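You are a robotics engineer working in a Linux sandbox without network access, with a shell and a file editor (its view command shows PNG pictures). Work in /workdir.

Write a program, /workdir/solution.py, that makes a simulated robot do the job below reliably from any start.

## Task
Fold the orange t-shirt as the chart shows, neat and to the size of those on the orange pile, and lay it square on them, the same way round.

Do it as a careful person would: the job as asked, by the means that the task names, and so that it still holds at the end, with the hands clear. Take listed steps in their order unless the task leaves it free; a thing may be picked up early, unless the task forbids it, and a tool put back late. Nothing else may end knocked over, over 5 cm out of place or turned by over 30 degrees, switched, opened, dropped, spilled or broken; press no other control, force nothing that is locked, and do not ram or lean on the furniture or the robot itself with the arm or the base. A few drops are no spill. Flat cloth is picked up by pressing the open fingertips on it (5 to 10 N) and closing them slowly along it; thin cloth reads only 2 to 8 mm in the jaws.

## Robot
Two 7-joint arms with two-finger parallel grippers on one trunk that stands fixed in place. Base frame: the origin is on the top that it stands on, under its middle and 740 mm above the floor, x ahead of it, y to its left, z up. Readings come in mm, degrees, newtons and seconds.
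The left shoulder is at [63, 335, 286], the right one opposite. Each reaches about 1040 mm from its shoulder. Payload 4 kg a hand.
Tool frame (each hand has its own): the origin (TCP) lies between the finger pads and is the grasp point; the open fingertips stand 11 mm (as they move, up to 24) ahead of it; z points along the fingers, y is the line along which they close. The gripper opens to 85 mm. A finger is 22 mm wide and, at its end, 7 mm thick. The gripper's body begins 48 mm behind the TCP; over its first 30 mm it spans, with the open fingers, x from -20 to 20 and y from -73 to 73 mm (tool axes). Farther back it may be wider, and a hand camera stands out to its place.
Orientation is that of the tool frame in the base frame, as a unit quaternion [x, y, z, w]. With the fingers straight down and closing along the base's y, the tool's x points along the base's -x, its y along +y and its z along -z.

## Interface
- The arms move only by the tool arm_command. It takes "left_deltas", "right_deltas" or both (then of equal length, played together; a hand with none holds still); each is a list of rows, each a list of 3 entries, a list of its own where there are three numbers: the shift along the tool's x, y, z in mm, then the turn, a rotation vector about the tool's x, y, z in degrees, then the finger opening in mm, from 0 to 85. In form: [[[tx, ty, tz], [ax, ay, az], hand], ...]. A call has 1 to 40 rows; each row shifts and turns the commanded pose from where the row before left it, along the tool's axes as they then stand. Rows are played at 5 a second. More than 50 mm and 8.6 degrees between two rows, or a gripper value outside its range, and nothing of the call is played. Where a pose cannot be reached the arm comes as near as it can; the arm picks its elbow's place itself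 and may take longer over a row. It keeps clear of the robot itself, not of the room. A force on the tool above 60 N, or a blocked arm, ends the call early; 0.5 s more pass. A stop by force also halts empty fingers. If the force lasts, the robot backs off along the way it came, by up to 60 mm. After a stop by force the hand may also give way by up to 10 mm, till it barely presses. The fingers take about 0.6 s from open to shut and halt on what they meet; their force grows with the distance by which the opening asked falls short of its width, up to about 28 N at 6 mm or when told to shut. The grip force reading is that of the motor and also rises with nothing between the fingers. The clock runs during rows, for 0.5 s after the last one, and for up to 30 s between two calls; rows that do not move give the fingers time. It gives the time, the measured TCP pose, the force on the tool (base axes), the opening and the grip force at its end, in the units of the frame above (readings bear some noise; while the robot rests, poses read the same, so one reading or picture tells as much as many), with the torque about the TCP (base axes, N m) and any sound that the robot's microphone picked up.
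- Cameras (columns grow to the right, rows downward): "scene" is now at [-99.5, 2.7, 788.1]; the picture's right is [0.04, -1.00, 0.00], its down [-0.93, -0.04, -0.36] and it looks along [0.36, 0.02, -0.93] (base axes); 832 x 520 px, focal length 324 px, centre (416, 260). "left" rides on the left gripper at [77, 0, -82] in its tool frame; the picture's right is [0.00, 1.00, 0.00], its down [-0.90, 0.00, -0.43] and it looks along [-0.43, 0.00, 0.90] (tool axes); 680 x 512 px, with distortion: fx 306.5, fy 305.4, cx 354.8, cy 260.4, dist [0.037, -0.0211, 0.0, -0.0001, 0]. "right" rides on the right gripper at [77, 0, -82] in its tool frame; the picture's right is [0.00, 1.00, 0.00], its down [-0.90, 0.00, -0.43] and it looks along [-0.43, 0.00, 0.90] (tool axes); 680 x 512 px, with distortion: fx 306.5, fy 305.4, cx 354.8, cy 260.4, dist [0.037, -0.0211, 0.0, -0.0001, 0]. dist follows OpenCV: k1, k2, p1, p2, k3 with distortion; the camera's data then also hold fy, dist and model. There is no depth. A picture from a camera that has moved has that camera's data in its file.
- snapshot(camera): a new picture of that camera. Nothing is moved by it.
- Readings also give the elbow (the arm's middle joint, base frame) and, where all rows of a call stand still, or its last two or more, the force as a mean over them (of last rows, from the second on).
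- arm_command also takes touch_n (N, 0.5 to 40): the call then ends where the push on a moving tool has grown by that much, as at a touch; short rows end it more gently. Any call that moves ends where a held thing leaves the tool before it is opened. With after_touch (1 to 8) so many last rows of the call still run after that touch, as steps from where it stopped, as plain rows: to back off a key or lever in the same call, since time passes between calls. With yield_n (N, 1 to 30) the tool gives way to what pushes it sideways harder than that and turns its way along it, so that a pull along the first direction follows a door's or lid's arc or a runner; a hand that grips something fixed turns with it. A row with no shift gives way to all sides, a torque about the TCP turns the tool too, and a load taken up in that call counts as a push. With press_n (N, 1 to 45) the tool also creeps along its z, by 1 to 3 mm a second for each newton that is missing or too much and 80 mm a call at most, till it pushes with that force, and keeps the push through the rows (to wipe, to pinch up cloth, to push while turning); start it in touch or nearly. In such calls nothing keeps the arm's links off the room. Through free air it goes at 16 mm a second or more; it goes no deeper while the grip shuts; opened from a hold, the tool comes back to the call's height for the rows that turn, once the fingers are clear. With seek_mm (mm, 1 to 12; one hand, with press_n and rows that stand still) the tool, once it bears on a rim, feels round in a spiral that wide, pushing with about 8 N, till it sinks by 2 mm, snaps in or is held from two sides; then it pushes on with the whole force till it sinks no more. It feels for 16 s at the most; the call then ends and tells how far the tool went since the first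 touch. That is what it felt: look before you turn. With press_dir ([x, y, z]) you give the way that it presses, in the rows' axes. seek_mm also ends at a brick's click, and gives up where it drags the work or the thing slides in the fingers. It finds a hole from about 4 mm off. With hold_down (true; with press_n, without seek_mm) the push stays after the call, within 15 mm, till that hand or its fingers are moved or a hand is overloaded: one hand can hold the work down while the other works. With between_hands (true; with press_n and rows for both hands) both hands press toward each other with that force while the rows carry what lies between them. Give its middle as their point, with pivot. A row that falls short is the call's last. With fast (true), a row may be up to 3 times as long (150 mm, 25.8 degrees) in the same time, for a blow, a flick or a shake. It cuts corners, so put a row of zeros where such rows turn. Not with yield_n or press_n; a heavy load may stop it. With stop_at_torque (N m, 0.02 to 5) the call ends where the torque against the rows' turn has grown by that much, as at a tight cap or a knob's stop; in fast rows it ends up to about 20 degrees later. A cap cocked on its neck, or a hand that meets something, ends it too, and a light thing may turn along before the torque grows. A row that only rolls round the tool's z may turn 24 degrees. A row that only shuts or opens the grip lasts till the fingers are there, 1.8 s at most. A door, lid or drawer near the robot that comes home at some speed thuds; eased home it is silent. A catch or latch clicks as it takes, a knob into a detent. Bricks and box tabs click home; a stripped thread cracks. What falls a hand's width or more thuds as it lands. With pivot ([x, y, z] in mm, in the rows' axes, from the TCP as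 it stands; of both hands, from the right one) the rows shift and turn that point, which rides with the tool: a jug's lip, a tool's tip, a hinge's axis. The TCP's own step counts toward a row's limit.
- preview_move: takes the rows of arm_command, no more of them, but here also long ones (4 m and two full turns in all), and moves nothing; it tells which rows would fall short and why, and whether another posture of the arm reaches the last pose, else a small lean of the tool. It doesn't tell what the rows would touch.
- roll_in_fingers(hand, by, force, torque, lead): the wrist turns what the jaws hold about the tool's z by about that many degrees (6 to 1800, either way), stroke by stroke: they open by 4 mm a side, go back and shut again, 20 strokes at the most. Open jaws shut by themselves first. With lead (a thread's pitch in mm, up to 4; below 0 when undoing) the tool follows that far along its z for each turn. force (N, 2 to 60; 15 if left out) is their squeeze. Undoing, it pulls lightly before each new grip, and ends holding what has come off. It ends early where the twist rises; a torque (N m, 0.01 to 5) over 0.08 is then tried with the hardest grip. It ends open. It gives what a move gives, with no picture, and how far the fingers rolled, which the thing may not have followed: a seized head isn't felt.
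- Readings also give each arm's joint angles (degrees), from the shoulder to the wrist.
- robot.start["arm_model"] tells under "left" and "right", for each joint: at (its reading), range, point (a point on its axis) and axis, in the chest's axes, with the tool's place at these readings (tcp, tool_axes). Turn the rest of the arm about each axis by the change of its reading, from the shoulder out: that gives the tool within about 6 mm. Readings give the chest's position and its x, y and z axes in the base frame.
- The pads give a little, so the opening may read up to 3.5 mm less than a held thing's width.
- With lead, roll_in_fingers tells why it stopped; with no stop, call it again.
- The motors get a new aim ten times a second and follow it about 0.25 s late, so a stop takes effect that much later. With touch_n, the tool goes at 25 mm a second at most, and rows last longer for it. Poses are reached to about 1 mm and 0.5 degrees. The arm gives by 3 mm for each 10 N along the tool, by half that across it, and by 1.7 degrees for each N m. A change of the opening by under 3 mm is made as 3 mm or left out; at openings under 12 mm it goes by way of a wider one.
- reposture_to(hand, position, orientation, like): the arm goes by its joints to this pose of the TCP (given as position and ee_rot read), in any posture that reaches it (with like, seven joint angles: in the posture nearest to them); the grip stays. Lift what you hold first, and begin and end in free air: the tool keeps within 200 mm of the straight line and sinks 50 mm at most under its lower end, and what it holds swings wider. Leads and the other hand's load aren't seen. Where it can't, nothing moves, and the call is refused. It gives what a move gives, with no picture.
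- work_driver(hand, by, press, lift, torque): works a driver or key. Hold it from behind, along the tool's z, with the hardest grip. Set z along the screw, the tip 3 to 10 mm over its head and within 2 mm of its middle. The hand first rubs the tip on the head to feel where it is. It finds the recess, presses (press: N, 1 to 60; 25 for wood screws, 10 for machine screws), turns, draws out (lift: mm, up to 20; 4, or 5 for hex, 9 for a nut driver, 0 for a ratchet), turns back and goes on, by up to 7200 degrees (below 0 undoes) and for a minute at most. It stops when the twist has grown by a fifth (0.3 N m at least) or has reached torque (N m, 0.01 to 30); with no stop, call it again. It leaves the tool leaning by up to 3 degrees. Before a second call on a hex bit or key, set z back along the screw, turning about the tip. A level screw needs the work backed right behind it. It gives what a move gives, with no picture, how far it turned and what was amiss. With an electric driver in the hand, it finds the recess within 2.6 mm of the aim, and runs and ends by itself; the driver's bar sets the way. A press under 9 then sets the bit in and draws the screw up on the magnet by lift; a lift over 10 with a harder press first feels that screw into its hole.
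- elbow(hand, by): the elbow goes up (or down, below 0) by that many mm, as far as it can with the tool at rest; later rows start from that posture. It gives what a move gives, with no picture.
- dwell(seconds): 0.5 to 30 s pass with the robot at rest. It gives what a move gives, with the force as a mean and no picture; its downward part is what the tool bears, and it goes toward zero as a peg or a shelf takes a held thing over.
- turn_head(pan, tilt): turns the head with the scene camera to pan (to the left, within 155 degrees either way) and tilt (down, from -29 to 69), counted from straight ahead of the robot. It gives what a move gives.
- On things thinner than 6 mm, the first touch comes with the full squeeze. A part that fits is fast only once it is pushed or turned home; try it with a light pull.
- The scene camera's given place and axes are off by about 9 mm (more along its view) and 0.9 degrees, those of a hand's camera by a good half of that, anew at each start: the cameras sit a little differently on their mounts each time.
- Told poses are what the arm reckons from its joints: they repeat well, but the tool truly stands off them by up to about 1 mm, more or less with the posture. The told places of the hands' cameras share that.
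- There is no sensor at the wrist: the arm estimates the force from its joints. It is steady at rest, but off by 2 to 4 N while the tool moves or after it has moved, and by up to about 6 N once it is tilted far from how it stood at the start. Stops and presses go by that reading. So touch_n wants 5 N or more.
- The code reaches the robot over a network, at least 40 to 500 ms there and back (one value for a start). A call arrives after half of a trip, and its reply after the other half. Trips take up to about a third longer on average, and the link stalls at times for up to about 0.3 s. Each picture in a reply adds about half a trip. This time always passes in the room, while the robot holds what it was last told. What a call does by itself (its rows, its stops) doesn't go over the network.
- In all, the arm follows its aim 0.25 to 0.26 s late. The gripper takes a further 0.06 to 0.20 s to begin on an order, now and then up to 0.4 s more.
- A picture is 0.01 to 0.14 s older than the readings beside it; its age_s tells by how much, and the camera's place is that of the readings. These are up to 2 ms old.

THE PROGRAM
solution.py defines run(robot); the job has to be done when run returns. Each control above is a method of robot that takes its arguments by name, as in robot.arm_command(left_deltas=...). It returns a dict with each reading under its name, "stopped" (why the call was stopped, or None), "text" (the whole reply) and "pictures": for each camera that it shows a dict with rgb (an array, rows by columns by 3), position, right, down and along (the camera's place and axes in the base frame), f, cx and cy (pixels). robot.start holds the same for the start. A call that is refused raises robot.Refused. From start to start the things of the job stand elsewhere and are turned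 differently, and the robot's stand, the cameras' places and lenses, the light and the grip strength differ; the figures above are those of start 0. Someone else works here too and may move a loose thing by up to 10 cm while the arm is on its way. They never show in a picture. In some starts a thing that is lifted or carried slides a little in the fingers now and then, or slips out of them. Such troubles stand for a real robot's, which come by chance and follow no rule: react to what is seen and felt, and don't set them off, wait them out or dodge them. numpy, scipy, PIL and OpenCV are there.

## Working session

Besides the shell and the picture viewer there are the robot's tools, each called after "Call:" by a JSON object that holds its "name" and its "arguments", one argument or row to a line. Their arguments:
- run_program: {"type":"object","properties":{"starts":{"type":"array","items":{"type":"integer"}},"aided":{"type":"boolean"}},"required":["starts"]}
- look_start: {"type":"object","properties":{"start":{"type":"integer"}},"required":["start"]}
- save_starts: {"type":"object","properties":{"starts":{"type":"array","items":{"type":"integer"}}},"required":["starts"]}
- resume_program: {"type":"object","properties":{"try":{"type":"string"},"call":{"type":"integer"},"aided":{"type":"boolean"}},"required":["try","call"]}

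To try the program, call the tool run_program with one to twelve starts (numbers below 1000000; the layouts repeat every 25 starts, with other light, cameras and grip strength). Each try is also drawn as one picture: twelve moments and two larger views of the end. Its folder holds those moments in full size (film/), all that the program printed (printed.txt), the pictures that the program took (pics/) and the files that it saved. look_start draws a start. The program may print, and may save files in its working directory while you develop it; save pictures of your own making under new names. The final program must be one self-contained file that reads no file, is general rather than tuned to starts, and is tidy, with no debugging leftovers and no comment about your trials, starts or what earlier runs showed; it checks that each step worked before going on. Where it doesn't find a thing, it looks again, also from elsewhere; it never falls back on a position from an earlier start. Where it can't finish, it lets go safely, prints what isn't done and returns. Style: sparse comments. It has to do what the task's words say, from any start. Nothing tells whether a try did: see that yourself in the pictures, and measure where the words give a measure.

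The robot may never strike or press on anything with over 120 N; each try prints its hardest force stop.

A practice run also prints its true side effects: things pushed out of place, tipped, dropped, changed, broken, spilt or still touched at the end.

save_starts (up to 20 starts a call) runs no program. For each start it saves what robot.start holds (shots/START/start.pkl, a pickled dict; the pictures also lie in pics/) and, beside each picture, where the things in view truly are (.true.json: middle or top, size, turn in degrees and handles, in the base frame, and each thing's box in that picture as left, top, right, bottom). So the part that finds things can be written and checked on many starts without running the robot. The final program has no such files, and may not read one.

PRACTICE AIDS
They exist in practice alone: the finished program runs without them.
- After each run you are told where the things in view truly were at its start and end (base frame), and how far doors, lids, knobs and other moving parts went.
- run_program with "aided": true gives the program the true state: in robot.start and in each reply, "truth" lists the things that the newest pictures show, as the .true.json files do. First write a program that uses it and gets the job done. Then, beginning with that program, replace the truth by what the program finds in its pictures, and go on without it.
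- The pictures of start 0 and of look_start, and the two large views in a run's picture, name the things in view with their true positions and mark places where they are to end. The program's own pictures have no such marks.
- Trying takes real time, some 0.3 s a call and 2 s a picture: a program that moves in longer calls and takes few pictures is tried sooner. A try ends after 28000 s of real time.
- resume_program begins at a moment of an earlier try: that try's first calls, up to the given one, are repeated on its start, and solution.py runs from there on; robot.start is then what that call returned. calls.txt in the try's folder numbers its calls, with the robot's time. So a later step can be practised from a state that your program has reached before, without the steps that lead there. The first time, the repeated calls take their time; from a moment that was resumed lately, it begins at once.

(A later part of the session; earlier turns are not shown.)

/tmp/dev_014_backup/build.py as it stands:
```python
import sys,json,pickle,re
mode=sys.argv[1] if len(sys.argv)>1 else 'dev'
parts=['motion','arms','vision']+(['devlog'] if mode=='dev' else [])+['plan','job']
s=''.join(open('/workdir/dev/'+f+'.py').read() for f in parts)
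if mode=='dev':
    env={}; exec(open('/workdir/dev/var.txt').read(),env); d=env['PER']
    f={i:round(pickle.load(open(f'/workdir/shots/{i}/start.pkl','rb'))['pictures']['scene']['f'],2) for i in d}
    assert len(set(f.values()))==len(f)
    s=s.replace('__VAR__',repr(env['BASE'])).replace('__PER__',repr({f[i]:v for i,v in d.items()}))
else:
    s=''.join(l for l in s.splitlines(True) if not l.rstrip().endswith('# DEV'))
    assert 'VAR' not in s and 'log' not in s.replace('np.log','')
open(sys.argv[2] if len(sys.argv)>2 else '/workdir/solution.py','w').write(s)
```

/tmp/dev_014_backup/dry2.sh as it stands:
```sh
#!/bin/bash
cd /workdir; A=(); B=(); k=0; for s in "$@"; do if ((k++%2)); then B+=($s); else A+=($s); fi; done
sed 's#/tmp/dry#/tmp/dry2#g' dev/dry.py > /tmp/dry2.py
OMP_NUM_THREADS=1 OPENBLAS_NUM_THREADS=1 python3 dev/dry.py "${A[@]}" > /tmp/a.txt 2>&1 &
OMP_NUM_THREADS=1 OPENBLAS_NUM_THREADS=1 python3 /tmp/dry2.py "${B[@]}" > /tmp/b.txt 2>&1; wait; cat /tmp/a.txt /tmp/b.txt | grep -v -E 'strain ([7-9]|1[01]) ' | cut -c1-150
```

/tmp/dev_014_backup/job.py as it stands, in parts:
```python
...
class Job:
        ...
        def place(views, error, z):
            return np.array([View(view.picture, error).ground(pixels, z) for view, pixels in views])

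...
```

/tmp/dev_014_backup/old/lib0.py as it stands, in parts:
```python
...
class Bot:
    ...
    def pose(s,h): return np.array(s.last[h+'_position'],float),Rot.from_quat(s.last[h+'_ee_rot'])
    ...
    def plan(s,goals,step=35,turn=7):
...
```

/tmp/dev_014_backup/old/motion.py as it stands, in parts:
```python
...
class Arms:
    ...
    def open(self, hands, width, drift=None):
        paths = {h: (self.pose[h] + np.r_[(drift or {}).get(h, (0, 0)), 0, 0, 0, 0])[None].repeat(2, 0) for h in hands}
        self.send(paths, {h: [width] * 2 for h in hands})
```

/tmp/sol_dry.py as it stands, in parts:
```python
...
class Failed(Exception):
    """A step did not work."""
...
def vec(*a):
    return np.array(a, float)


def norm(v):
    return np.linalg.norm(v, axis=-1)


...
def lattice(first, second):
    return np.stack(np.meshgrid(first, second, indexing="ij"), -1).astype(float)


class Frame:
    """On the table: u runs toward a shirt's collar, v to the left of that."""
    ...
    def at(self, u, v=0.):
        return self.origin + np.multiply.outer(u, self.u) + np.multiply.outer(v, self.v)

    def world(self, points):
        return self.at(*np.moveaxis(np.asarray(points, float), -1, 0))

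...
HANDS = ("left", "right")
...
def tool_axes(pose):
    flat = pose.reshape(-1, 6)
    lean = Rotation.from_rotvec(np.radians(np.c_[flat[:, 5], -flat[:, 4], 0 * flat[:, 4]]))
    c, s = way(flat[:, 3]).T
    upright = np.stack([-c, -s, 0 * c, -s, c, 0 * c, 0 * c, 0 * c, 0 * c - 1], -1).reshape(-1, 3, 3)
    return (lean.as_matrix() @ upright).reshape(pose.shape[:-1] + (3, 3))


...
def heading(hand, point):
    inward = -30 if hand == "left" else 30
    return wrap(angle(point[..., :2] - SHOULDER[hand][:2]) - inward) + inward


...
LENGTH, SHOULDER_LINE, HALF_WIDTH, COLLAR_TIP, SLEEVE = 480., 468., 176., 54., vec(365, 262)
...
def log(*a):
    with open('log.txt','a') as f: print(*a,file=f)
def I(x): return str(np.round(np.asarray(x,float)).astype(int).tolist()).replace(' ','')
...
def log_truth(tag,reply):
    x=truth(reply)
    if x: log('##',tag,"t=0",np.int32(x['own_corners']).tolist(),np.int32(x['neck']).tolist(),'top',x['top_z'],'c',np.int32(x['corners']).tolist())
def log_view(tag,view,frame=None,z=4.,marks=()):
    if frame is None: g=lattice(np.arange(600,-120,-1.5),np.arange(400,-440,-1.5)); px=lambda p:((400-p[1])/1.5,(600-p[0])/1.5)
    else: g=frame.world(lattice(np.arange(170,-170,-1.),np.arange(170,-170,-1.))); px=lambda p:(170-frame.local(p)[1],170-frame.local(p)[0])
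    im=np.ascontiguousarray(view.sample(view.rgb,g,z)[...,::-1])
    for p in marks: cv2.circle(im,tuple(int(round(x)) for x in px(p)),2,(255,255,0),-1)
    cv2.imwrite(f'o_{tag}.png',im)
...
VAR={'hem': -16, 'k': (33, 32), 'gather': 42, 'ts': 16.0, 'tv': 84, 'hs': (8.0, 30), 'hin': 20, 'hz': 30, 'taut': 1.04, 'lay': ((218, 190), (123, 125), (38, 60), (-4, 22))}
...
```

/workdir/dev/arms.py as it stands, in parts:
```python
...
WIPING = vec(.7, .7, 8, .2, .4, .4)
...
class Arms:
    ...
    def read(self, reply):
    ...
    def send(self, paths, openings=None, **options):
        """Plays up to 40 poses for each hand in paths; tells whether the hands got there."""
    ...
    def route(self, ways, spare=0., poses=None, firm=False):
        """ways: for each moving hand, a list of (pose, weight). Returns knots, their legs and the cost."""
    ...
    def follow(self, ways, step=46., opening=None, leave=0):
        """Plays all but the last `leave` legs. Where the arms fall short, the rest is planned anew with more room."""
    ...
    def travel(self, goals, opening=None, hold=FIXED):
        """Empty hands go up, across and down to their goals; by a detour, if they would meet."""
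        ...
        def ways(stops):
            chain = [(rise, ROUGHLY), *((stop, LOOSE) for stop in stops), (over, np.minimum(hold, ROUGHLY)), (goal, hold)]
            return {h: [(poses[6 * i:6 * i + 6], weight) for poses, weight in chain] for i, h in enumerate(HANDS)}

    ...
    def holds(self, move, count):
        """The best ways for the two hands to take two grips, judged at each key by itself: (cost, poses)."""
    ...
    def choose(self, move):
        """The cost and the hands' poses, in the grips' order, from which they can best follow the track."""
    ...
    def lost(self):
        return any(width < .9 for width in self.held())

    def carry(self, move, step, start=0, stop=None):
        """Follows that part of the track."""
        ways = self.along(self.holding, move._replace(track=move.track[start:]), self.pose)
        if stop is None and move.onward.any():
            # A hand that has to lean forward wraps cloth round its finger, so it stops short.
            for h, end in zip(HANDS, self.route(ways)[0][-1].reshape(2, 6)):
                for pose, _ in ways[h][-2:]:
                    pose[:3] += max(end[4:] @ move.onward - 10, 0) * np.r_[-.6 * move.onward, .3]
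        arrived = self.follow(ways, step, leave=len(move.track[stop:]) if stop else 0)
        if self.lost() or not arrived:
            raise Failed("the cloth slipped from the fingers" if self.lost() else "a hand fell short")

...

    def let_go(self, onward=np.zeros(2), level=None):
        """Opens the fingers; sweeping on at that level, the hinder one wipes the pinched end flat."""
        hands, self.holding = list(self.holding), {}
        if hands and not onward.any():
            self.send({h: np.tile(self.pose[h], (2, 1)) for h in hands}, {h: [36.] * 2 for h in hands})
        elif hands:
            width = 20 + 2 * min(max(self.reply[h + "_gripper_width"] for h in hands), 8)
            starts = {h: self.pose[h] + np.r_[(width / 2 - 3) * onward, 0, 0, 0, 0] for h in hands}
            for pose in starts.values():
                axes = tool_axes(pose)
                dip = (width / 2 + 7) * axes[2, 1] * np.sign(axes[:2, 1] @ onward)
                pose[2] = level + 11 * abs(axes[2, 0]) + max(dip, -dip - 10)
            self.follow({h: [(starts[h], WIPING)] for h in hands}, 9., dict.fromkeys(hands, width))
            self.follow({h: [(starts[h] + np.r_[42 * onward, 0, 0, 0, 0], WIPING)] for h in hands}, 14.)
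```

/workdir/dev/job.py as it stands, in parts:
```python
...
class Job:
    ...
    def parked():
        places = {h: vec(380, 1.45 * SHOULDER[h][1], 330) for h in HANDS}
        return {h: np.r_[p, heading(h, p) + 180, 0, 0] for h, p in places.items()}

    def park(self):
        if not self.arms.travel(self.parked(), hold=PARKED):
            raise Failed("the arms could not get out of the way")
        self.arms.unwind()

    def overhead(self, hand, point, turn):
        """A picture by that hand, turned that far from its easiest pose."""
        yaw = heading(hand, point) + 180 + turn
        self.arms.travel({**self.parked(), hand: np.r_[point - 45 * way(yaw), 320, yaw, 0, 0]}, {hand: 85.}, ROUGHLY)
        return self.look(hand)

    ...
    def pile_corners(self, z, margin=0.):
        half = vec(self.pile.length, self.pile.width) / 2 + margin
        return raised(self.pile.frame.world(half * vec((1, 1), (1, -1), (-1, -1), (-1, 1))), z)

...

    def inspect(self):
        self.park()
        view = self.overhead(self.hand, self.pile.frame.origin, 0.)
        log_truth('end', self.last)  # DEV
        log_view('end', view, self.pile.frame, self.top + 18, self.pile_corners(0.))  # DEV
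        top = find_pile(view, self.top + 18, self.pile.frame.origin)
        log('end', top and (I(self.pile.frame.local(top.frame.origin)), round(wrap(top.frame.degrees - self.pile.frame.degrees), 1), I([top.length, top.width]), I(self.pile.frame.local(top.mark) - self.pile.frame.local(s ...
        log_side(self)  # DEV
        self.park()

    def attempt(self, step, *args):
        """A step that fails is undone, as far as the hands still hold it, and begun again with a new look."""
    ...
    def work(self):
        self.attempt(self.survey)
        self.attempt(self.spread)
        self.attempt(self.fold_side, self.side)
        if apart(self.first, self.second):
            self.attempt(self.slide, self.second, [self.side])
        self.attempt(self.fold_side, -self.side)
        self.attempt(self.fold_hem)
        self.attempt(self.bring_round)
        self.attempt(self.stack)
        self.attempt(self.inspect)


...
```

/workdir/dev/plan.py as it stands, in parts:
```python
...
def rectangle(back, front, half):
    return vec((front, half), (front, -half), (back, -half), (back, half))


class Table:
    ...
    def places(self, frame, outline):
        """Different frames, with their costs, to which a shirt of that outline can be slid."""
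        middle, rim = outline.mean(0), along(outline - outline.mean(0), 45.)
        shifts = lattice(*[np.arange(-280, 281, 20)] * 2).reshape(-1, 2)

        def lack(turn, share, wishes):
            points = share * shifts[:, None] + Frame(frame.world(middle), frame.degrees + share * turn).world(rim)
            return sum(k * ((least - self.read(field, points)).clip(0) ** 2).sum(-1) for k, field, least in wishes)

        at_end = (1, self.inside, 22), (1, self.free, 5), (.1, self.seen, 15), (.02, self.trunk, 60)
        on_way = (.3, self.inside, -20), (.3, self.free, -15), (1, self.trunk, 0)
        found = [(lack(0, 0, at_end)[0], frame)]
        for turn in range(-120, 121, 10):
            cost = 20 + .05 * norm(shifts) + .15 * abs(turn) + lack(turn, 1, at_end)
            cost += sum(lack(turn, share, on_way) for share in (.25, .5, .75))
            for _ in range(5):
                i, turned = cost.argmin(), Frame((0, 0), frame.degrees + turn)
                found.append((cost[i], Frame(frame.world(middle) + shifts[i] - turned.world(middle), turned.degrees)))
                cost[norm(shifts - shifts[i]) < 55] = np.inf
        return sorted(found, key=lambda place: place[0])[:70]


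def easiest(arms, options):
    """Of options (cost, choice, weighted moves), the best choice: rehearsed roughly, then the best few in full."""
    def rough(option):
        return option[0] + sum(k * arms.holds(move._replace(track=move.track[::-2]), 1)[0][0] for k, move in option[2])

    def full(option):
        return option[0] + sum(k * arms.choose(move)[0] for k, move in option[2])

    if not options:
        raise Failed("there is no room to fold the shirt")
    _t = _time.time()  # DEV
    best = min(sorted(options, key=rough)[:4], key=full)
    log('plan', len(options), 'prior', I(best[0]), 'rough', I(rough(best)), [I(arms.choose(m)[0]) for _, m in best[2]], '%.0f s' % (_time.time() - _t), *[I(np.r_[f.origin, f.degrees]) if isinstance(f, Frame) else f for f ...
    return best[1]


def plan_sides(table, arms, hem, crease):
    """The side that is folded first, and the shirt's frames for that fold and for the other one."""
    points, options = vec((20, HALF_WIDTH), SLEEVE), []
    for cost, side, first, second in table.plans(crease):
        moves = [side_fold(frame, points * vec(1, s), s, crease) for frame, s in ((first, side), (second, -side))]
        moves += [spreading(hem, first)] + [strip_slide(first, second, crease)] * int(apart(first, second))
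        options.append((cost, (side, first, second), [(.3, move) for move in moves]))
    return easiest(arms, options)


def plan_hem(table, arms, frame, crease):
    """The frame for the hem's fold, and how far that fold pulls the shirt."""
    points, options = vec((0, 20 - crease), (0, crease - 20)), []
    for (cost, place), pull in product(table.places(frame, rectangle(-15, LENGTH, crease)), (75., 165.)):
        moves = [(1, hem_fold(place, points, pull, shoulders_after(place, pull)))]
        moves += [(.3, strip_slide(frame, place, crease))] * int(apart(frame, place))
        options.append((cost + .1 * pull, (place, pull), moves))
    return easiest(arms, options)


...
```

View /workdir/pics/t.png

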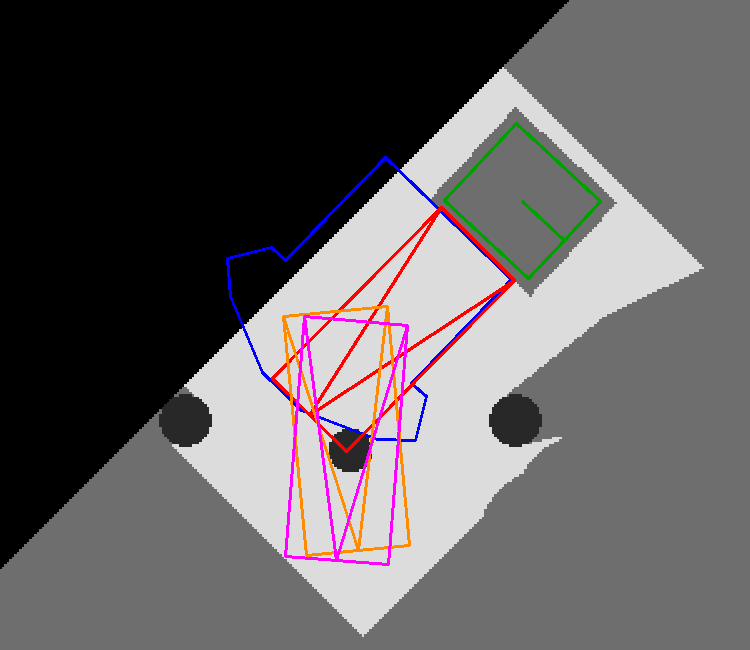

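```bash
cd /workdir && python3 - <<'P'
p='/workdir/dev/plan.py'; s=open(p).read()
s=s.replace('''        shifts = lattice(*[np.arange(-280, 281, 20)] * 2).reshape(-1, 2)

        def lack(turn, share, wishes):
            points = share * shifts[:, None] + Frame(frame.world(middle), frame.degrees + share * turn).world(rim)
            return sum(k * ((least - self.read(field, points)).clip(0) ** 2).sum(-1) for k, field, least in wishes)

        at_end = (1, self.inside, 22), (1, self.free, 5), (.1, self.seen, 15), (.02, self.trunk, 60)
        on_way = (.3, self.inside, -20), (.3, self.free, -15), (1, self.trunk, 0)
        found = [(lack(0, 0, at_end)[0], frame)]
''','''        cloth, shifts = np.r_[rim, rim * vec(1, .3)], lattice(*[np.arange(-280, 281, 20)] * 2).reshape(-1, 2)

        def lack(turn, share, wishes):
            points = share * shifts[:, None] + Frame(frame.world(middle), frame.degrees + share * turn).world(cloth)
            return sum(k * ((least - self.read(field, points)).clip(0) ** 2).sum(-1) for k, field, least in wishes)

        at_end = (1, self.inside, 22), (.07, self.seen, 15), (.015, self.trunk, 60), (.7, self.free, 5)
        on_way = (.3, self.inside, -20), (.3, self.free, -15), (1, self.trunk, 0)
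        found = [(.4 * lack(0, 0, at_end[:3])[0], frame)]
''')
s=s.replace("        return sorted(found, key=lambda place: place[0])[:70]","        return found[:1] + sorted(found[1:], key=lambda place: place[0])[:70]")
old=s[s.index("def easiest("):s.index("def plan_sides(")]
new='''def easiest(arms, options):
    """Of options (cost, choice, weighted moves), the best choice: rehearsed roughly, then the best few in full."""
    def rough(option):
        return option[0] + sum(k * arms.holds(move._replace(track=move.track[::-2]), 1)[0][0] for k, move in option[2])

    if not options:
        raise Failed("there is no room to fold the shirt")
    _t = _time.time()  # DEV
    bounds, best = [rough(option) for option in options], (np.inf, None)
    for i in np.argsort(bounds)[:12]:
        if bounds[i] + 15 < best[0]:
            cost, choice, moves = options[i]
            best = min(best, (cost + sum(k * arms.choose(move)[0] for k, move in moves), i))
    o = options[best[1]]; log('plan', len(options), 'prior', I(o[0]), 'rough', I(bounds[best[1]]), [I(arms.choose(m)[0]) for _, m in o[2]], '%.0f s' % (_time.time() - _t), *[I(np.r_[f.origin, f.degrees]) if isinstance(f, Frame) else f for f in o[1]], 'stay' if best[1] == 0 else '', 'BEST')  # DEV
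    return options[best[1]][1]


'''
s=s.replace(old,new).replace("            cost, choice, moves = options[i]","            cost, _, moves = options[i]")
s=s.replace("table.places(frame, rectangle(-15, LENGTH, crease))","table.places(frame, rectangle(-15, SHOULDER_LINE, crease))")
open(p,'w').write(s)

p='/workdir/dev/arms.py'; s=open(p).read()
old=s[s.index("    def let_go("):]
new='''    def let_go(self, onward=np.zeros(2), level=None):
        """Opens the fingers; sweeping on at that level, the hinder one wipes the pinched end flat."""
        hands, self.holding = list(self.holding), {}
        if hands and not onward.any():
            self.send({h: np.tile(self.pose[h], (2, 1)) for h in hands}, {h: [36.] * 2 for h in hands})
        elif hands:
            width = 20 + 2 * min(max(self.reply[h + "_gripper_width"] for h in hands), 8)
            for length, step in ((width / 2 - 3, 9.), (42, 14.)):
                self.wipe(hands, length * onward, level, width, step)

    def wipe(self, hands, shift, level, width, step=14.):
        """Moves the hands by shift, with the hinder fingertips on that level however they have to lean."""
        goals = {h: self.pose[h] + np.r_[shift, 0, 0, 0, 0] for h in hands}
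        for _ in range(2):
            for h, end in zip(HANDS, self.route({h: [(goals[h], WIPING)] for h in hands}, 2.)[0][-1].reshape(2, 6)):
                if h in hands:
                    axes = tool_axes(end)
                    dip = (width / 2 + 7) * axes[2, 1] * np.sign(axes[:2, 1] @ shift)
                    goals[h][2] = level + 11 * abs(axes[2, 0]) + max(dip, -dip - 10)
        self.follow({h: [(goals[h], WIPING)] for h in hands}, step, dict.fromkeys(hands, width))
'''
s=s.replace(old,new)
open(p,'w').write(s)
P
python3 dev/build.py; time bash dev/dry2.sh 16 23 3 6 0 20
```

```text
===== 16 70.8 s sim 197
plan 10 prior 1266 rough 1279 ['4', '4', '64', '67'] 5 s 1 [463,-197,136] [413,-257,136] stay BEST
plan 142 prior 276 rough 309 ['49'] 28 s [413,-257,136] 165.0  BEST
plan 71 prior 26 rough 61 ['86', '6'] 28 s [313,-80,116]  BEST
===== 3 76.5 s sim 234
plan 10 prior 1727 rough 1783 ['218', '110', '611', '40'] 9 s -1 [92,229,308] [60,178,300] stay BEST
plan 142 prior 94 rough 230 ['146', '48'] 30 s [88,196,-50] 165.0  BEST
plan 71 prior 39 rough 79 ['70', '5'] 25 s [253,-58,40]  BEST
===== 0 83.7 s sim 237
plan 10 prior 303 rough 403 ['174', '52', '1159', '143'] 13 s 1 [245,-159,96] [182,-196,100] stay BEST
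plan 142 prior 72 rough 148 ['92', '20'] 25 s [222,-180,90] 165.0  BEST
plan 71 prior 33 rough 122 ['571', '35'] 32 s [180,-121,50]  BEST
===== 23 80.0 s sim 233
plan 10 prior 383 rough 438 ['261', '125', '613', '53'] 14 s -1 [72,269,308] [36,209,304] stay BEST
plan 142 prior 52 rough 191 ['133', '63'] 27 s [96,210,-56] 75.0  BEST
plan 71 prior 34 rough 71 ['50', '5'] 26 s [254,-32,34]  BEST
===== 6 77.6 s sim 229
plan 10 prior 727 rough 781 ['262', '107', '632', '45'] 11 s -1 [92,239,308] [60,188,300] stay BEST
plan 142 prior 94 rough 182 ['93', '23'] 28 s [121,169,-60] 165.0  BEST
plan 71 prior 34 rough 74 ['82', '3'] 26 s [255,-64,9]  BEST
===== 20 85.4 s sim 232
plan 10 prior 258 rough 343 ['155', '56', '922', '110'] 13 s 1 [252,-166,100] [182,-196,100]  BEST
plan 142 prior 62 rough 114 ['110', '20'] 29 s [243,-160,90] 165.0  BEST
plan 71 prior 34 rough 112 ['457', '4'] 32 s [200,-142,60]  BEST
real	4m3.602s
user	7m45.150s
sys	0m4.817s
```

```bash
cd /workdir && python3 - <<'P'
p='/workdir/dev/arms.py'; s=open(p).read()
s=s.replace('''        arrived = self.follow(ways, step, leave=len(move.track[stop:]) if stop else 0)
        if self.lost() or not arrived:
''','''        leave = len(move.track[stop:]) if stop else 0
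        arrived = self.follow(ways, step, leave=leave)
        arrived |= all(norm(self.pose[h][:3] - ways[h][-1 - leave][0][:3]) < 30 for h in ways)
        if self.lost() or not arrived:
''')
s=s.replace("max(dip, -dip - 10)","max(dip, -dip - width / 3.6)")
s=s.replace('''            for length, step in ((width / 2 - 3, 9.), (42, 14.)):
                self.wipe(hands, length * onward, level, width, step)
''','''            self.wipe(hands, (width / 2 - 3) * onward, level, width, 9.)
            if VAR['back'] and level > 40:
                ends = self.route({h: [(self.pose[h] + np.r_[42 * onward, 0, 0, 0, 0], WIPING)] for h in hands}, 2.)[0][-1].reshape(2, 6)
                out = [h for h, end in zip(HANDS, ends) if end[4:] @ onward > VAR['back']]
                log('   back out', out)
                hands = [h for h in hands if h not in out]
                hands and self.wipe(hands, 42 * onward, level, width)
                out and self.follow({h: [(self.pose[h] - np.r_[50 * tool_axes(self.pose[h])[:, 2], 0, 0, 0], WIPING)] for h in out}, 14.)
            else:
                self.wipe(hands, 42 * onward, level, width)
''')
open(p,'w').write(s)
p='/workdir/dev/job.py'; s=open(p).read()
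s=s.replace('''    def inspect(self):
        self.park()
''','''    def smooth(self):
        """Strokes the corners of the collar end flat."""
        self.park()
        view = self.overhead(self.hand, self.pile.frame.origin, 0.); log_truth('wiped', self.last); log_view('wiped', view, self.pile.frame, self.top + 18, self.pile_corners(0.))  # DEV
        frame, hand, level = self.pile.frame, self.hand, self.top + VAR['sl']
        for v in VAR['sv']:
            start = frame.at(15, v)
            easy = heading(hand, start) + 180
            above = np.r_[start, level + 35, easy + (frame.degrees - easy) % 180 - 90, -25 * frame.u]
            if self.arms.travel({**self.parked(), hand: above}, {hand: 0.}, WIPING):
                for length in (25, 85):
                    self.arms.wipe([hand], length * frame.u, level, 0.)

    def inspect(self):
''')
s=s.replace("        self.attempt(self.inspect)","        self.attempt(self.smooth)\n        self.attempt(self.inspect)")
open(p,'w').write(s)
open('/workdir/dev/var.txt','w').write('''BASE=dict(hem=-16,k=(33,32),gather=42,ts=16.,tv=84,hs=(8.,30),hin=20,hz=30,taut=1.04,lay=((218,190),(123,125),(38,60),(-4,24)),back=0,sl=18,sv=(-72,72))
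PER={20:dict(back=22),11:dict(back=22),19:dict(back=22)}''')
P
python3 dev/build.py; (OMP_NUM_THREADS=1 python3 dev/dry.py 20 | sed -n '/STEP stack/,$p' | cut -c1-200) 
```

```text
STEP stack() at 181.4
t=185.6 r=89  | l [380,478,330,205,0,0] e0/0 F[0,0,0] w20.0 | r [81,-560,320,16,0,0] e0/0 F[0,0,0] w85.0
t=191.0 r=89  | l [380,478,330,205,0,0] e0/0 F[0,0,0] w20.0 | r [167,-534,320,196,0,0] e0/0 F[0,0,0] w85.0
pile [124,-547] -175.9 [230,206]
t=192.6 r=89  | l [380,478,330,205,0,0] e0/0 F[0,0,0] w20.0 | r [197,-320,380,215,0,0] e0/0 F[0,0,0] w85.0
t=194.2 r=89  | l [380,478,330,205,0,0] e0/0 F[0,0,0] w20.0 | r [227,-105,320,233,0,0] e0/0 F[0,0,0] w85.0
## pack t=0 [[209, 0, 2], [213, -328, 2], [-31, -215, 1], [-45, -132, 1]] [2, -193, 35] top 105.0 c [[209, 0, 2], [-61, -109, 28], [-21, -237, 12], [279, -221, 3]]
pack [201,-140] 60 [235,204] [105,105] [[62,-84],[62,84]] 51
t=196.0 r=89  | l [380,478,330,205,0,0] e0/0 F[0,0,0] w20.0 | r [310,-309,380,191,0,0] e0/0 F[0,0,0] w85.0
t=197.6 r=89  | l [380,478,330,205,0,0] e0/0 F[0,0,0] w20.0 | r [380,-479,330,155,0,0] e0/0 F[0,0,0] w85.0
take 425 {'right': '[314,-104,12,150,-11,-12]', 'left': '[181,-28,13,150,2,-20]'}
t=199.8 r=90  | l [261,176,241,172,1,-12] e0/0 F[0,0,0] w51.282978254950535 | r [340,-255,241,152,-7,-7] e0/0 F[0,0,0] w51.282978254950535
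t=201.8 r=90  | l [181,-28,63,150,2,-20] e0/0 F[0,0,0] w51.282978254950535 | r [314,-104,62,150,-11,-12] e0/0 F[0,0,0] w51.282978254950535
t=202.8 r=90  | l [181,-28,14,150,2,-20] e0/0 F[0,0,0] w51.282978254950535 | r [314,-104,13,150,-11,-12] e0/0 F[0,0,0] w51.282978254950535
t=205.4 r=90  | r [301,-126,8,150,-11,-12] e0/0 F[0,0,0] w5.5 | l [168,-50,10,150,2,-20] e0/0 F[0,0,0] w5.5
t=206.8 r=90  | l [147,-87,100,150,4,-18] e0/0 F[0,0,0] w5.5 | r [280,-162,100,150,-9,-11] e0/0 F[0,0,0] w5.5
left behind [0. 0.] [5.5, 5.5]
## up t=0 [[209, 0, 2], [213, -328, 2], [-31, -215, 1], [-45, -132, 1]] [2, -193, 35] top 105.0 c [[209, 0, 2], [-61, -109, 28], [-21, -237, 12], [279, -221, 3]]
t=210.0 r=91  | l [229,-234,287,138,7,-13] e0/0 F[0,0,0] w5.5 | r [348,-341,287,138,-2,-7] e0/0 F[0,0,0] w5.5
t=213.0 r=91  | l [279,-459,287,94,14,-28] e0/0 F[0,0,0] w5.5 | r [291,-618,287,94,6,-4] e0/0 F[0,0,0] w5.5
## hang t=0 [[209, 0, 2], [213, -328, 2], [-31, -215, 1], [-45, -132, 1]] [2, -193, 35] top 105.0 c [[209, 0, 2], [-61, -109, 28], [-21, -237, 12], [279, -221, 3]]
t=216.8 r=91  | l [64,-474,71,94,-25,-20] e0/0 F[0,0,0] w5.5 | r [64,-634,66,94,16,1] e0/0 F[0,0,0] w5.5
## laid t=0 [[209, 0, 2], [213, -328, 2], [-31, -215, 1], [-45, -132, 1]] [2, -193, 35] top 105.0 c [[209, 0, 2], [-61, -109, 28], [-21, -237, 12], [279, -221, 3]]
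t=217.8 r=91  | l [53,-476,75,94,-30,-21] e0/0 F[0,0,0] w31.0 | r [52,-635,57,94,16,1] e0/0 F[0,0,0] w31.0
   back out ['left']
t=219.2 r=91  | r [10,-638,57,94,16,1] e0/0 F[0,0,0] w31.0
t=220.6 r=91  | l [77,-459,115,94,-30,-21] e0/0 F[0,0,0] w31.0
STEP smooth() at 220.6
t=223.6 r=92  | l [217,-27,269,147,-18,-11] e1/0 F[0,0,0] w31.0 | r [180,-565,261,122,8,1] e0/0 F[0,0,0] w31.0
t=226.6 r=92  | l [380,478,330,206,0,0] e0/0 F[0,0,0] w31.0 | r [380,-478,330,155,0,0] e0/0 F[0,0,0] w31.0
t=228.6 r=92  | l [380,479,330,205,0,0] e0/0 F[0,0,0] w31.0 | r [137,-590,320,106,0,0] e0/0 F[0,0,0] w85.0
## wiped t=0 [[209, 0, 2], [213, -328, 2], [-31, -215, 1], [-45, -132, 1]] [2, -193, 35] top 105.0 c [[209, 0, 2], [-61, -109, 28], [-21, -237, 12], [279, -221, 3]]
t=230.4 r=92  | l [380,478,330,205,0,0] e0/0 F[0,0,0] w31.0 | r [104,-477,95,94,28,11] e0/0 F[0,0,0] w5.5
t=231.6 r=92  | r [79,-479,65,94,28,11] e0/0 F[0,0,0] w5.5
t=233.6 r=92  | r [-6,-485,65,94,28,11] e0/0 F[0,0,0] w5.5
t=235.4 r=92  | l [380,478,330,205,0,0] e0/0 F[0,0,0] w31.0 | r [114,-620,95,94,25,2] e0/0 F[0,0,0] w5.5
t=236.6 r=92  | r [89,-622,63,94,25,2] e0/0 F[0,0,0] w5.5
t=238.6 r=92  | r [4,-628,63,94,25,2] e0/0 F[0,0,0] w5.5
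STEP inspect() at 238.6
t=240.6 r=92  | l [380,478,330,205,0,0] e0/0 F[0,0,0] w31.0 | r [137,-590,320,106,0,0] e0/0 F[0,0,0] w85.0
## end t=0 [[209, 0, 2], [213, -328, 2], [-31, -215, 1], [-45, -132, 1]] [2, -193, 35] top 105.0 c [[209, 0, 2], [-61, -109, 28], [-21, -237, 12], [279, -221, 3]]
end ('[-2,8]', 0.0, '[215,193]', '[1,6]')
t=243.2 r=92  | l [380,478,330,205,0,0] e0/0 F[0,0,0] w31.0 | r [274,-536,130,184,0,0] e0/0 F[0,0,0] w85.0
t=245.0 r=92  | l [380,478,330,205,0,0] e0/0 F[0,0,0] w31.0 | r [380,-478,330,155,0,0] e0/0 F[0,0,0] w85.0
```

Call:
{"name": "run_program", "arguments": {
  "starts": [0,20,11,9,2,4,6,16,23,3,8,13],
  "aided": true
}}

```text
start 0: the program ran to its end; ended at 141 s after 57 calls; force stops 0; side effects: none; picture: runs/024_start0/film.png
truly, at the start (base frame, mm): orange t-shirt middle [66.0, -145.0, 23.0], its own corners (two of the hem, then the upper outer ends) [[191.0, 34.0, 2.0], [239.0, -290.0, 2.0], [-18.0, -210.0, 1.0], [-43.0, -130.0, 1.0]], the middle of its top edge [12.0, -184.0, 34.0], 38% lying open; folded orange t-shirt middle [114.0, -535.0, 31.0], turned 108.0 degrees; folded orange t-shirt middle [116.0, -544.0, 10.0], turned 105.0 degrees
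truly, at the end (base frame, mm): orange t-shirt middle [204.0, -83.0, 17.0], its own corners (two of the hem, then the upper outer ends) [[189.0, 73.0, 31.0], [224.0, -231.0, 19.0], [255.0, -265.0, 1.0], [210.0, 120.0, 1.0]], the middle of its top edge [279.0, -93.0, 2.0], 27% lying open; folded orange t-shirt middle [114.0, -535.0, 31.0], turned 108.0 degrees; folded orange t-shirt middle [116.0, -544.0, 10.0], turned 105.0 degrees
Not done: the hem's corners are not to be seen

start 20: the program ran to its end; ended at 471 s after 188 calls; force stops 0; side effects: none; picture: runs/024_start20/film.png
truly, at the start (base frame, mm): orange t-shirt middle [61.0, -161.0, 23.0], its own corners (two of the hem, then the upper outer ends) [[209.0, 0.0, 2.0], [213.0, -328.0, 2.0], [-31.0, -215.0, 1.0], [-45.0, -132.0, 1.0]], the middle of its top edge [2.0, -193.0, 35.0], 38% lying open; folded orange t-shirt middle [124.0, -547.0, 31.0], turned 94.0 degrees; folded orange t-shirt middle [124.0, -553.0, 10.0], turned 91.0 degrees
truly, at the end (base frame, mm): orange t-shirt middle [114.0, -555.0, 55.0], its own corners (two of the hem, then the upper outer ends) [[17.0, -587.0, 51.0], [7.0, -517.0, 50.0], [111.0, -597.0, 51.0], [49.0, -622.0, 51.0]], the middle of its top edge [-2.0, -539.0, 43.0], 26% lying open; folded orange t-shirt middle [124.0, -547.0, 31.0], turned 94.0 degrees; folded orange t-shirt middle [124.0, -553.0, 10.0], turned 91.0 degrees

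start 11: the program ran to its end; ended at 514 s after 190 calls; force stops 0; side effects: none; picture: runs/024_start11/film.png
truly, at the start (base frame, mm): orange t-shirt middle [96.0, -185.0, 23.0], its own corners (two of the hem, then the upper outer ends) [[229.0, -12.0, 2.0], [262.0, -339.0, 2.0], [9.0, -247.0, 1.0], [-12.0, -165.0, 1.0]], the middle of its top edge [40.0, -222.0, 35.0], 38% lying open; folded orange t-shirt middle [119.0, -541.0, 31.0], turned 118.0 degrees; folded orange t-shirt middle [122.0, -543.0, 10.0], turned 115.0 degrees
truly, at the end (base frame, mm): orange t-shirt middle [107.0, -555.0, 56.0], its own corners (two of the hem, then the upper outer ends) [[45.0, -626.0, 49.0], [5.0, -545.0, 50.0], [123.0, -582.0, 46.0], [102.0, -543.0, 58.0]], the middle of its top edge [-8.0, -573.0, 21.0], 26% lying open; folded orange t-shirt middle [119.0, -541.0, 31.0], turned 118.0 degrees; folded orange t-shirt middle [122.0, -543.0, 10.0], turned 115.0 degrees

start 9: the program ran to its end; ended at 476 s after 189 calls; force stops 0; side effects: none; picture: runs/024_start9/film.png
truly, at the start (base frame, mm): orange t-shirt middle [82.0, -166.0, 23.0], its own corners (two of the hem, then the upper outer ends) [[221.0, 3.0, 2.0], [243.0, -324.0, 2.0], [-7.0, -224.0, 1.0], [-25.0, -142.0, 1.0]], the middle of its top edge [25.0, -201.0, 35.0], 38% lying open; folded orange t-shirt middle [149.0, -533.0, 31.0], turned 78.0 degrees; folded orange t-shirt middle [151.0, -532.0, 10.0], turned 76.0 degrees
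truly, at the end (base frame, mm): orange t-shirt middle [149.0, -538.0, 55.0], its own corners (two of the hem, then the upper outer ends) [[40.0, -550.0, 52.0], [56.0, -469.0, 48.0], [127.0, -586.0, 51.0], [93.0, -559.0, 59.0]], the middle of its top edge [36.0, -490.0, 42.0], 26% lying open; folded orange t-shirt middle [149.0, -533.0, 31.0], turned 78.0 degrees; folded orange t-shirt middle [151.0, -532.0, 10.0], turned 76.0 degrees

start 2: the program ran to its end; ended at 455 s after 178 calls; force stops 0; side effects: none; picture: runs/024_start2/film.png
truly, at the start (base frame, mm): orange t-shirt middle [177.0, -177.0, 23.0], its own corners (two of the hem, then the upper outer ends) [[353.0, -46.0, 2.0], [296.0, -369.0, 2.0], [77.0, -212.0, 1.0], [79.0, -128.0, 1.0]], the middle of its top edge [113.0, -197.0, 35.0], 37% lying open; folded orange t-shirt middle [225.0, -543.0, 31.0], turned 103.0 degrees; folded orange t-shirt middle [225.0, -553.0, 10.0], turned 100.0 degrees
truly, at the end (base frame, mm): orange t-shirt middle [212.0, -552.0, 56.0], its own corners (two of the hem, then the upper outer ends) [[111.0, -602.0, 42.0], [107.0, -534.0, 49.0], [209.0, -595.0, 49.0], [185.0, -578.0, 49.0]], the middle of its top edge [102.0, -562.0, 35.0], 25% lying open; folded orange t-shirt middle [224.0, -543.0, 31.0], turned 103.0 degrees; folded orange t-shirt middle [225.0, -553.0, 10.0], turned 100.0 degrees

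start 4: the program ran to its end; ended at 448 s after 179 calls; force stops 0; side effects: none; picture: runs/024_start4/film.png
truly, at the start (base frame, mm): orange t-shirt middle [153.0, -183.0, 23.0], its own corners (two of the hem, then the upper outer ends) [[317.0, -39.0, 2.0], [286.0, -365.0, 2.0], [55.0, -226.0, 1.0], [50.0, -142.0, 1.0]], the middle of its top edge [90.0, -208.0, 35.0], 38% lying open; folded orange t-shirt middle [148.0, -612.0, 31.0], turned 115.0 degrees; folded orange t-shirt middle [151.0, -615.0, 10.0], turned 112.0 degrees
truly, at the end (base frame, mm): orange t-shirt middle [122.0, -626.0, 55.0], its own corners (two of the hem, then the upper outer ends) [[53.0, -694.0, 50.0], [25.0, -626.0, 48.0], [101.0, -615.0, 50.0], [113.0, -600.0, 49.0]], the middle of its top edge [30.0, -671.0, 43.0], 25% lying open; folded orange t-shirt middle [148.0, -612.0, 31.0], turned 115.0 degrees; folded orange t-shirt middle [151.0, -615.0, 10.0], turned 112.0 degrees

start 6: the program ran to its end; ended at 506 s after 184 calls; force stops 0; side effects: none; picture: runs/024_start6/film.png
truly, at the start (base frame, mm): orange t-shirt middle [180.0, -122.0, 23.0], its own corners (two of the hem, then the upper outer ends) [[208.0, 95.0, 2.0], [401.0, -171.0, 2.0], [135.0, -219.0, 1.0], [77.0, -159.0, 1.0]], the middle of its top edge [150.0, -182.0, 35.0], 38% lying open; folded orange t-shirt middle [439.0, -375.0, 31.0], turned 134.0 degrees; folded orange t-shirt middle [442.0, -374.0, 10.0], turned 131.0 degrees
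truly, at the end (base frame, mm): orange t-shirt middle [431.0, -384.0, 55.0], its own corners (two of the hem, then the upper outer ends) [[385.0, -472.0, 50.0], [339.0, -421.0, 55.0], [427.0, -400.0, 47.0], [451.0, -415.0, 50.0]], the middle of its top edge [331.0, -440.0, 35.0], 25% lying open; folded orange t-shirt middle [439.0, -375.0, 31.0], turned 134.0 degrees; folded orange t-shirt middle [442.0, -374.0, 10.0], turned 131.0 degrees

start 16: the program ran to its end; ended at 388 s after 161 calls; force stops 0; side effects: none; picture: runs/024_start16/film.png
truly, at the start (base frame, mm): orange t-shirt middle [154.0, -105.0, 23.0], its own corners (two of the hem, then the upper outer ends) [[233.0, 99.0, 2.0], [356.0, -205.0, 2.0], [87.0, -188.0, 1.0], [44.0, -116.0, 1.0]], the middle of its top edge [110.0, -156.0, 35.0], 38% lying open; folded orange t-shirt middle [498.0, -345.0, 31.0], turned 137.0 degrees; folded orange t-shirt middle [503.0, -346.0, 10.0], turned 135.0 degrees
truly, at the end (base frame, mm): orange t-shirt middle [488.0, -366.0, 54.0], its own corners (two of the hem, then the upper outer ends) [[448.0, -464.0, 46.0], [386.0, -388.0, 51.0], [423.0, -340.0, 51.0], [507.0, -467.0, 51.0]], the middle of its top edge [402.0, -435.0, 45.0], 27% lying open; folded orange t-shirt middle [498.0, -345.0, 31.0], turned 137.0 degrees; folded orange t-shirt middle [503.0, -346.0, 10.0], turned 135.0 degrees

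start 23: the program ran to its end; ended at 438 s after 173 calls; force stops 0; side effects: none; picture: runs/024_start23/film.png
truly, at the start (base frame, mm): orange t-shirt middle [146.0, -101.0, 23.0], its own corners (two of the hem, then the upper outer ends) [[204.0, 109.0, 2.0], [357.0, -181.0, 2.0], [88.0, -191.0, 1.0], [38.0, -123.0, 1.0]], the middle of its top edge [107.0, -156.0, 35.0], 38% lying open; folded orange t-shirt middle [484.0, -312.0, 31.0], turned 141.0 degrees; folded orange t-shirt middle [489.0, -317.0, 10.0], turned 138.0 degrees
truly, at the end (base frame, mm): orange t-shirt middle [181.0, 88.0, 11.0], its own corners (two of the hem, then the upper outer ends) [[139.0, 155.0, 34.0], [209.0, 174.0, 29.0], [256.0, 8.0, 24.0], [271.0, 57.0, 12.0]], the middle of its top edge [295.0, -57.0, 2.0], 36% lying open; folded orange t-shirt middle [484.0, -312.0, 31.0], turned 141.0 degrees; folded orange t-shirt middle [489.0, -317.0, 10.0], turned 138.0 degrees
Not done: an edge of the shirt is not where it should be

start 3: the program ran to its end; ended at 457 s after 182 calls; force stops 0; side effects: none; picture: runs/024_start3/film.png
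truly, at the start (base frame, mm): orange t-shirt middle [182.0, -159.0, 23.0], its own corners (two of the hem, then the upper outer ends) [[156.0, 58.0, 2.0], [407.0, -152.0, 2.0], [162.0, -264.0, 1.0], [90.0, -221.0, 1.0]], the middle of its top edge [167.0, -225.0, 35.0], 38% lying open; folded orange t-shirt middle [473.0, -360.0, 31.0], turned 125.0 degrees; folded orange t-shirt middle [472.0, -357.0, 10.0], turned 122.0 degrees
truly, at the end (base frame, mm): orange t-shirt middle [476.0, -353.0, 53.0], its own corners (two of the hem, then the upper outer ends) [[408.0, -453.0, 51.0], [370.0, -380.0, 54.0], [423.0, -344.0, 49.0], [474.0, -352.0, 53.0]], the middle of its top edge [376.0, -408.0, 46.0], 29% lying open; folded orange t-shirt middle [473.0, -361.0, 31.0], turned 125.0 degrees; folded orange t-shirt middle [472.0, -357.0, 10.0], turned 122.0 degrees

start 8: the program ran to its end; ended at 427 s after 169 calls; force stops 0; side effects: none; picture: runs/024_start8/film.png
truly, at the start (base frame, mm): orange t-shirt middle [333.0, -274.0, 23.0], its own corners (two of the hem, then the upper outer ends) [[307.0, -57.0, 2.0], [559.0, -266.0, 2.0], [314.0, -379.0, 1.0], [242.0, -335.0, 1.0]], the middle of its top edge [319.0, -339.0, 35.0], 38% lying open; folded orange t-shirt middle [589.0, -475.0, 31.0], turned 134.0 degrees; folded orange t-shirt middle [592.0, -475.0, 10.0], turned 131.0 degrees; folding chart middle [161.0, -632.0, 133.0], turned 144.0 degrees
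truly, at the end (base frame, mm): orange t-shirt middle [589.0, -472.0, 53.0], its own corners (two of the hem, then the upper outer ends) [[548.0, -589.0, 50.0], [483.0, -520.0, 50.0], [563.0, -471.0, 48.0], [560.0, -450.0, 50.0]], the middle of its top edge [511.0, -559.0, 54.0], 28% lying open; folding chart middle [161.0, -632.0, 133.0], turned 144.0 degrees; folded orange t-shirt middle [589.0, -475.0, 31.0], turned 134.0 degrees; folded orange t-shirt middle [592.0, -475.0, 10.0], turned 131.0 degrees

start 13: the program ran to its end; ended at 446 s after 141 calls; force stops 0; side effects: none; picture: runs/024_start13/film.png
truly, at the start (base frame, mm): orange t-shirt middle [163.0, -154.0, 23.0], its own corners (two of the hem, then the upper outer ends) [[293.0, 21.0, 2.0], [332.0, -305.0, 2.0], [77.0, -217.0, 1.0], [55.0, -136.0, 1.0]], the middle of its top edge [108.0, -192.0, 35.0], 38% lying open; folded orange t-shirt middle [215.0, -557.0, 31.0], turned 109.0 degrees; folded orange t-shirt middle [217.0, -565.0, 10.0], turned 106.0 degrees
truly, at the end (base frame, mm): orange t-shirt middle [293.0, 68.0, 13.0], its own corners (two of the hem, then the upper outer ends) [[226.0, 174.0, 31.0], [297.0, 217.0, 13.0], [240.0, -16.0, 18.0], [312.0, -20.0, 21.0]], the middle of its top edge [315.0, -105.0, 2.0], 33% lying open; folded orange t-shirt middle [215.0, -557.0, 31.0], turned 109.0 degrees; folded orange t-shirt middle [217.0, -565.0, 10.0], turned 106.0 degrees
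Not done: an edge of the shirt is not where it should be
```

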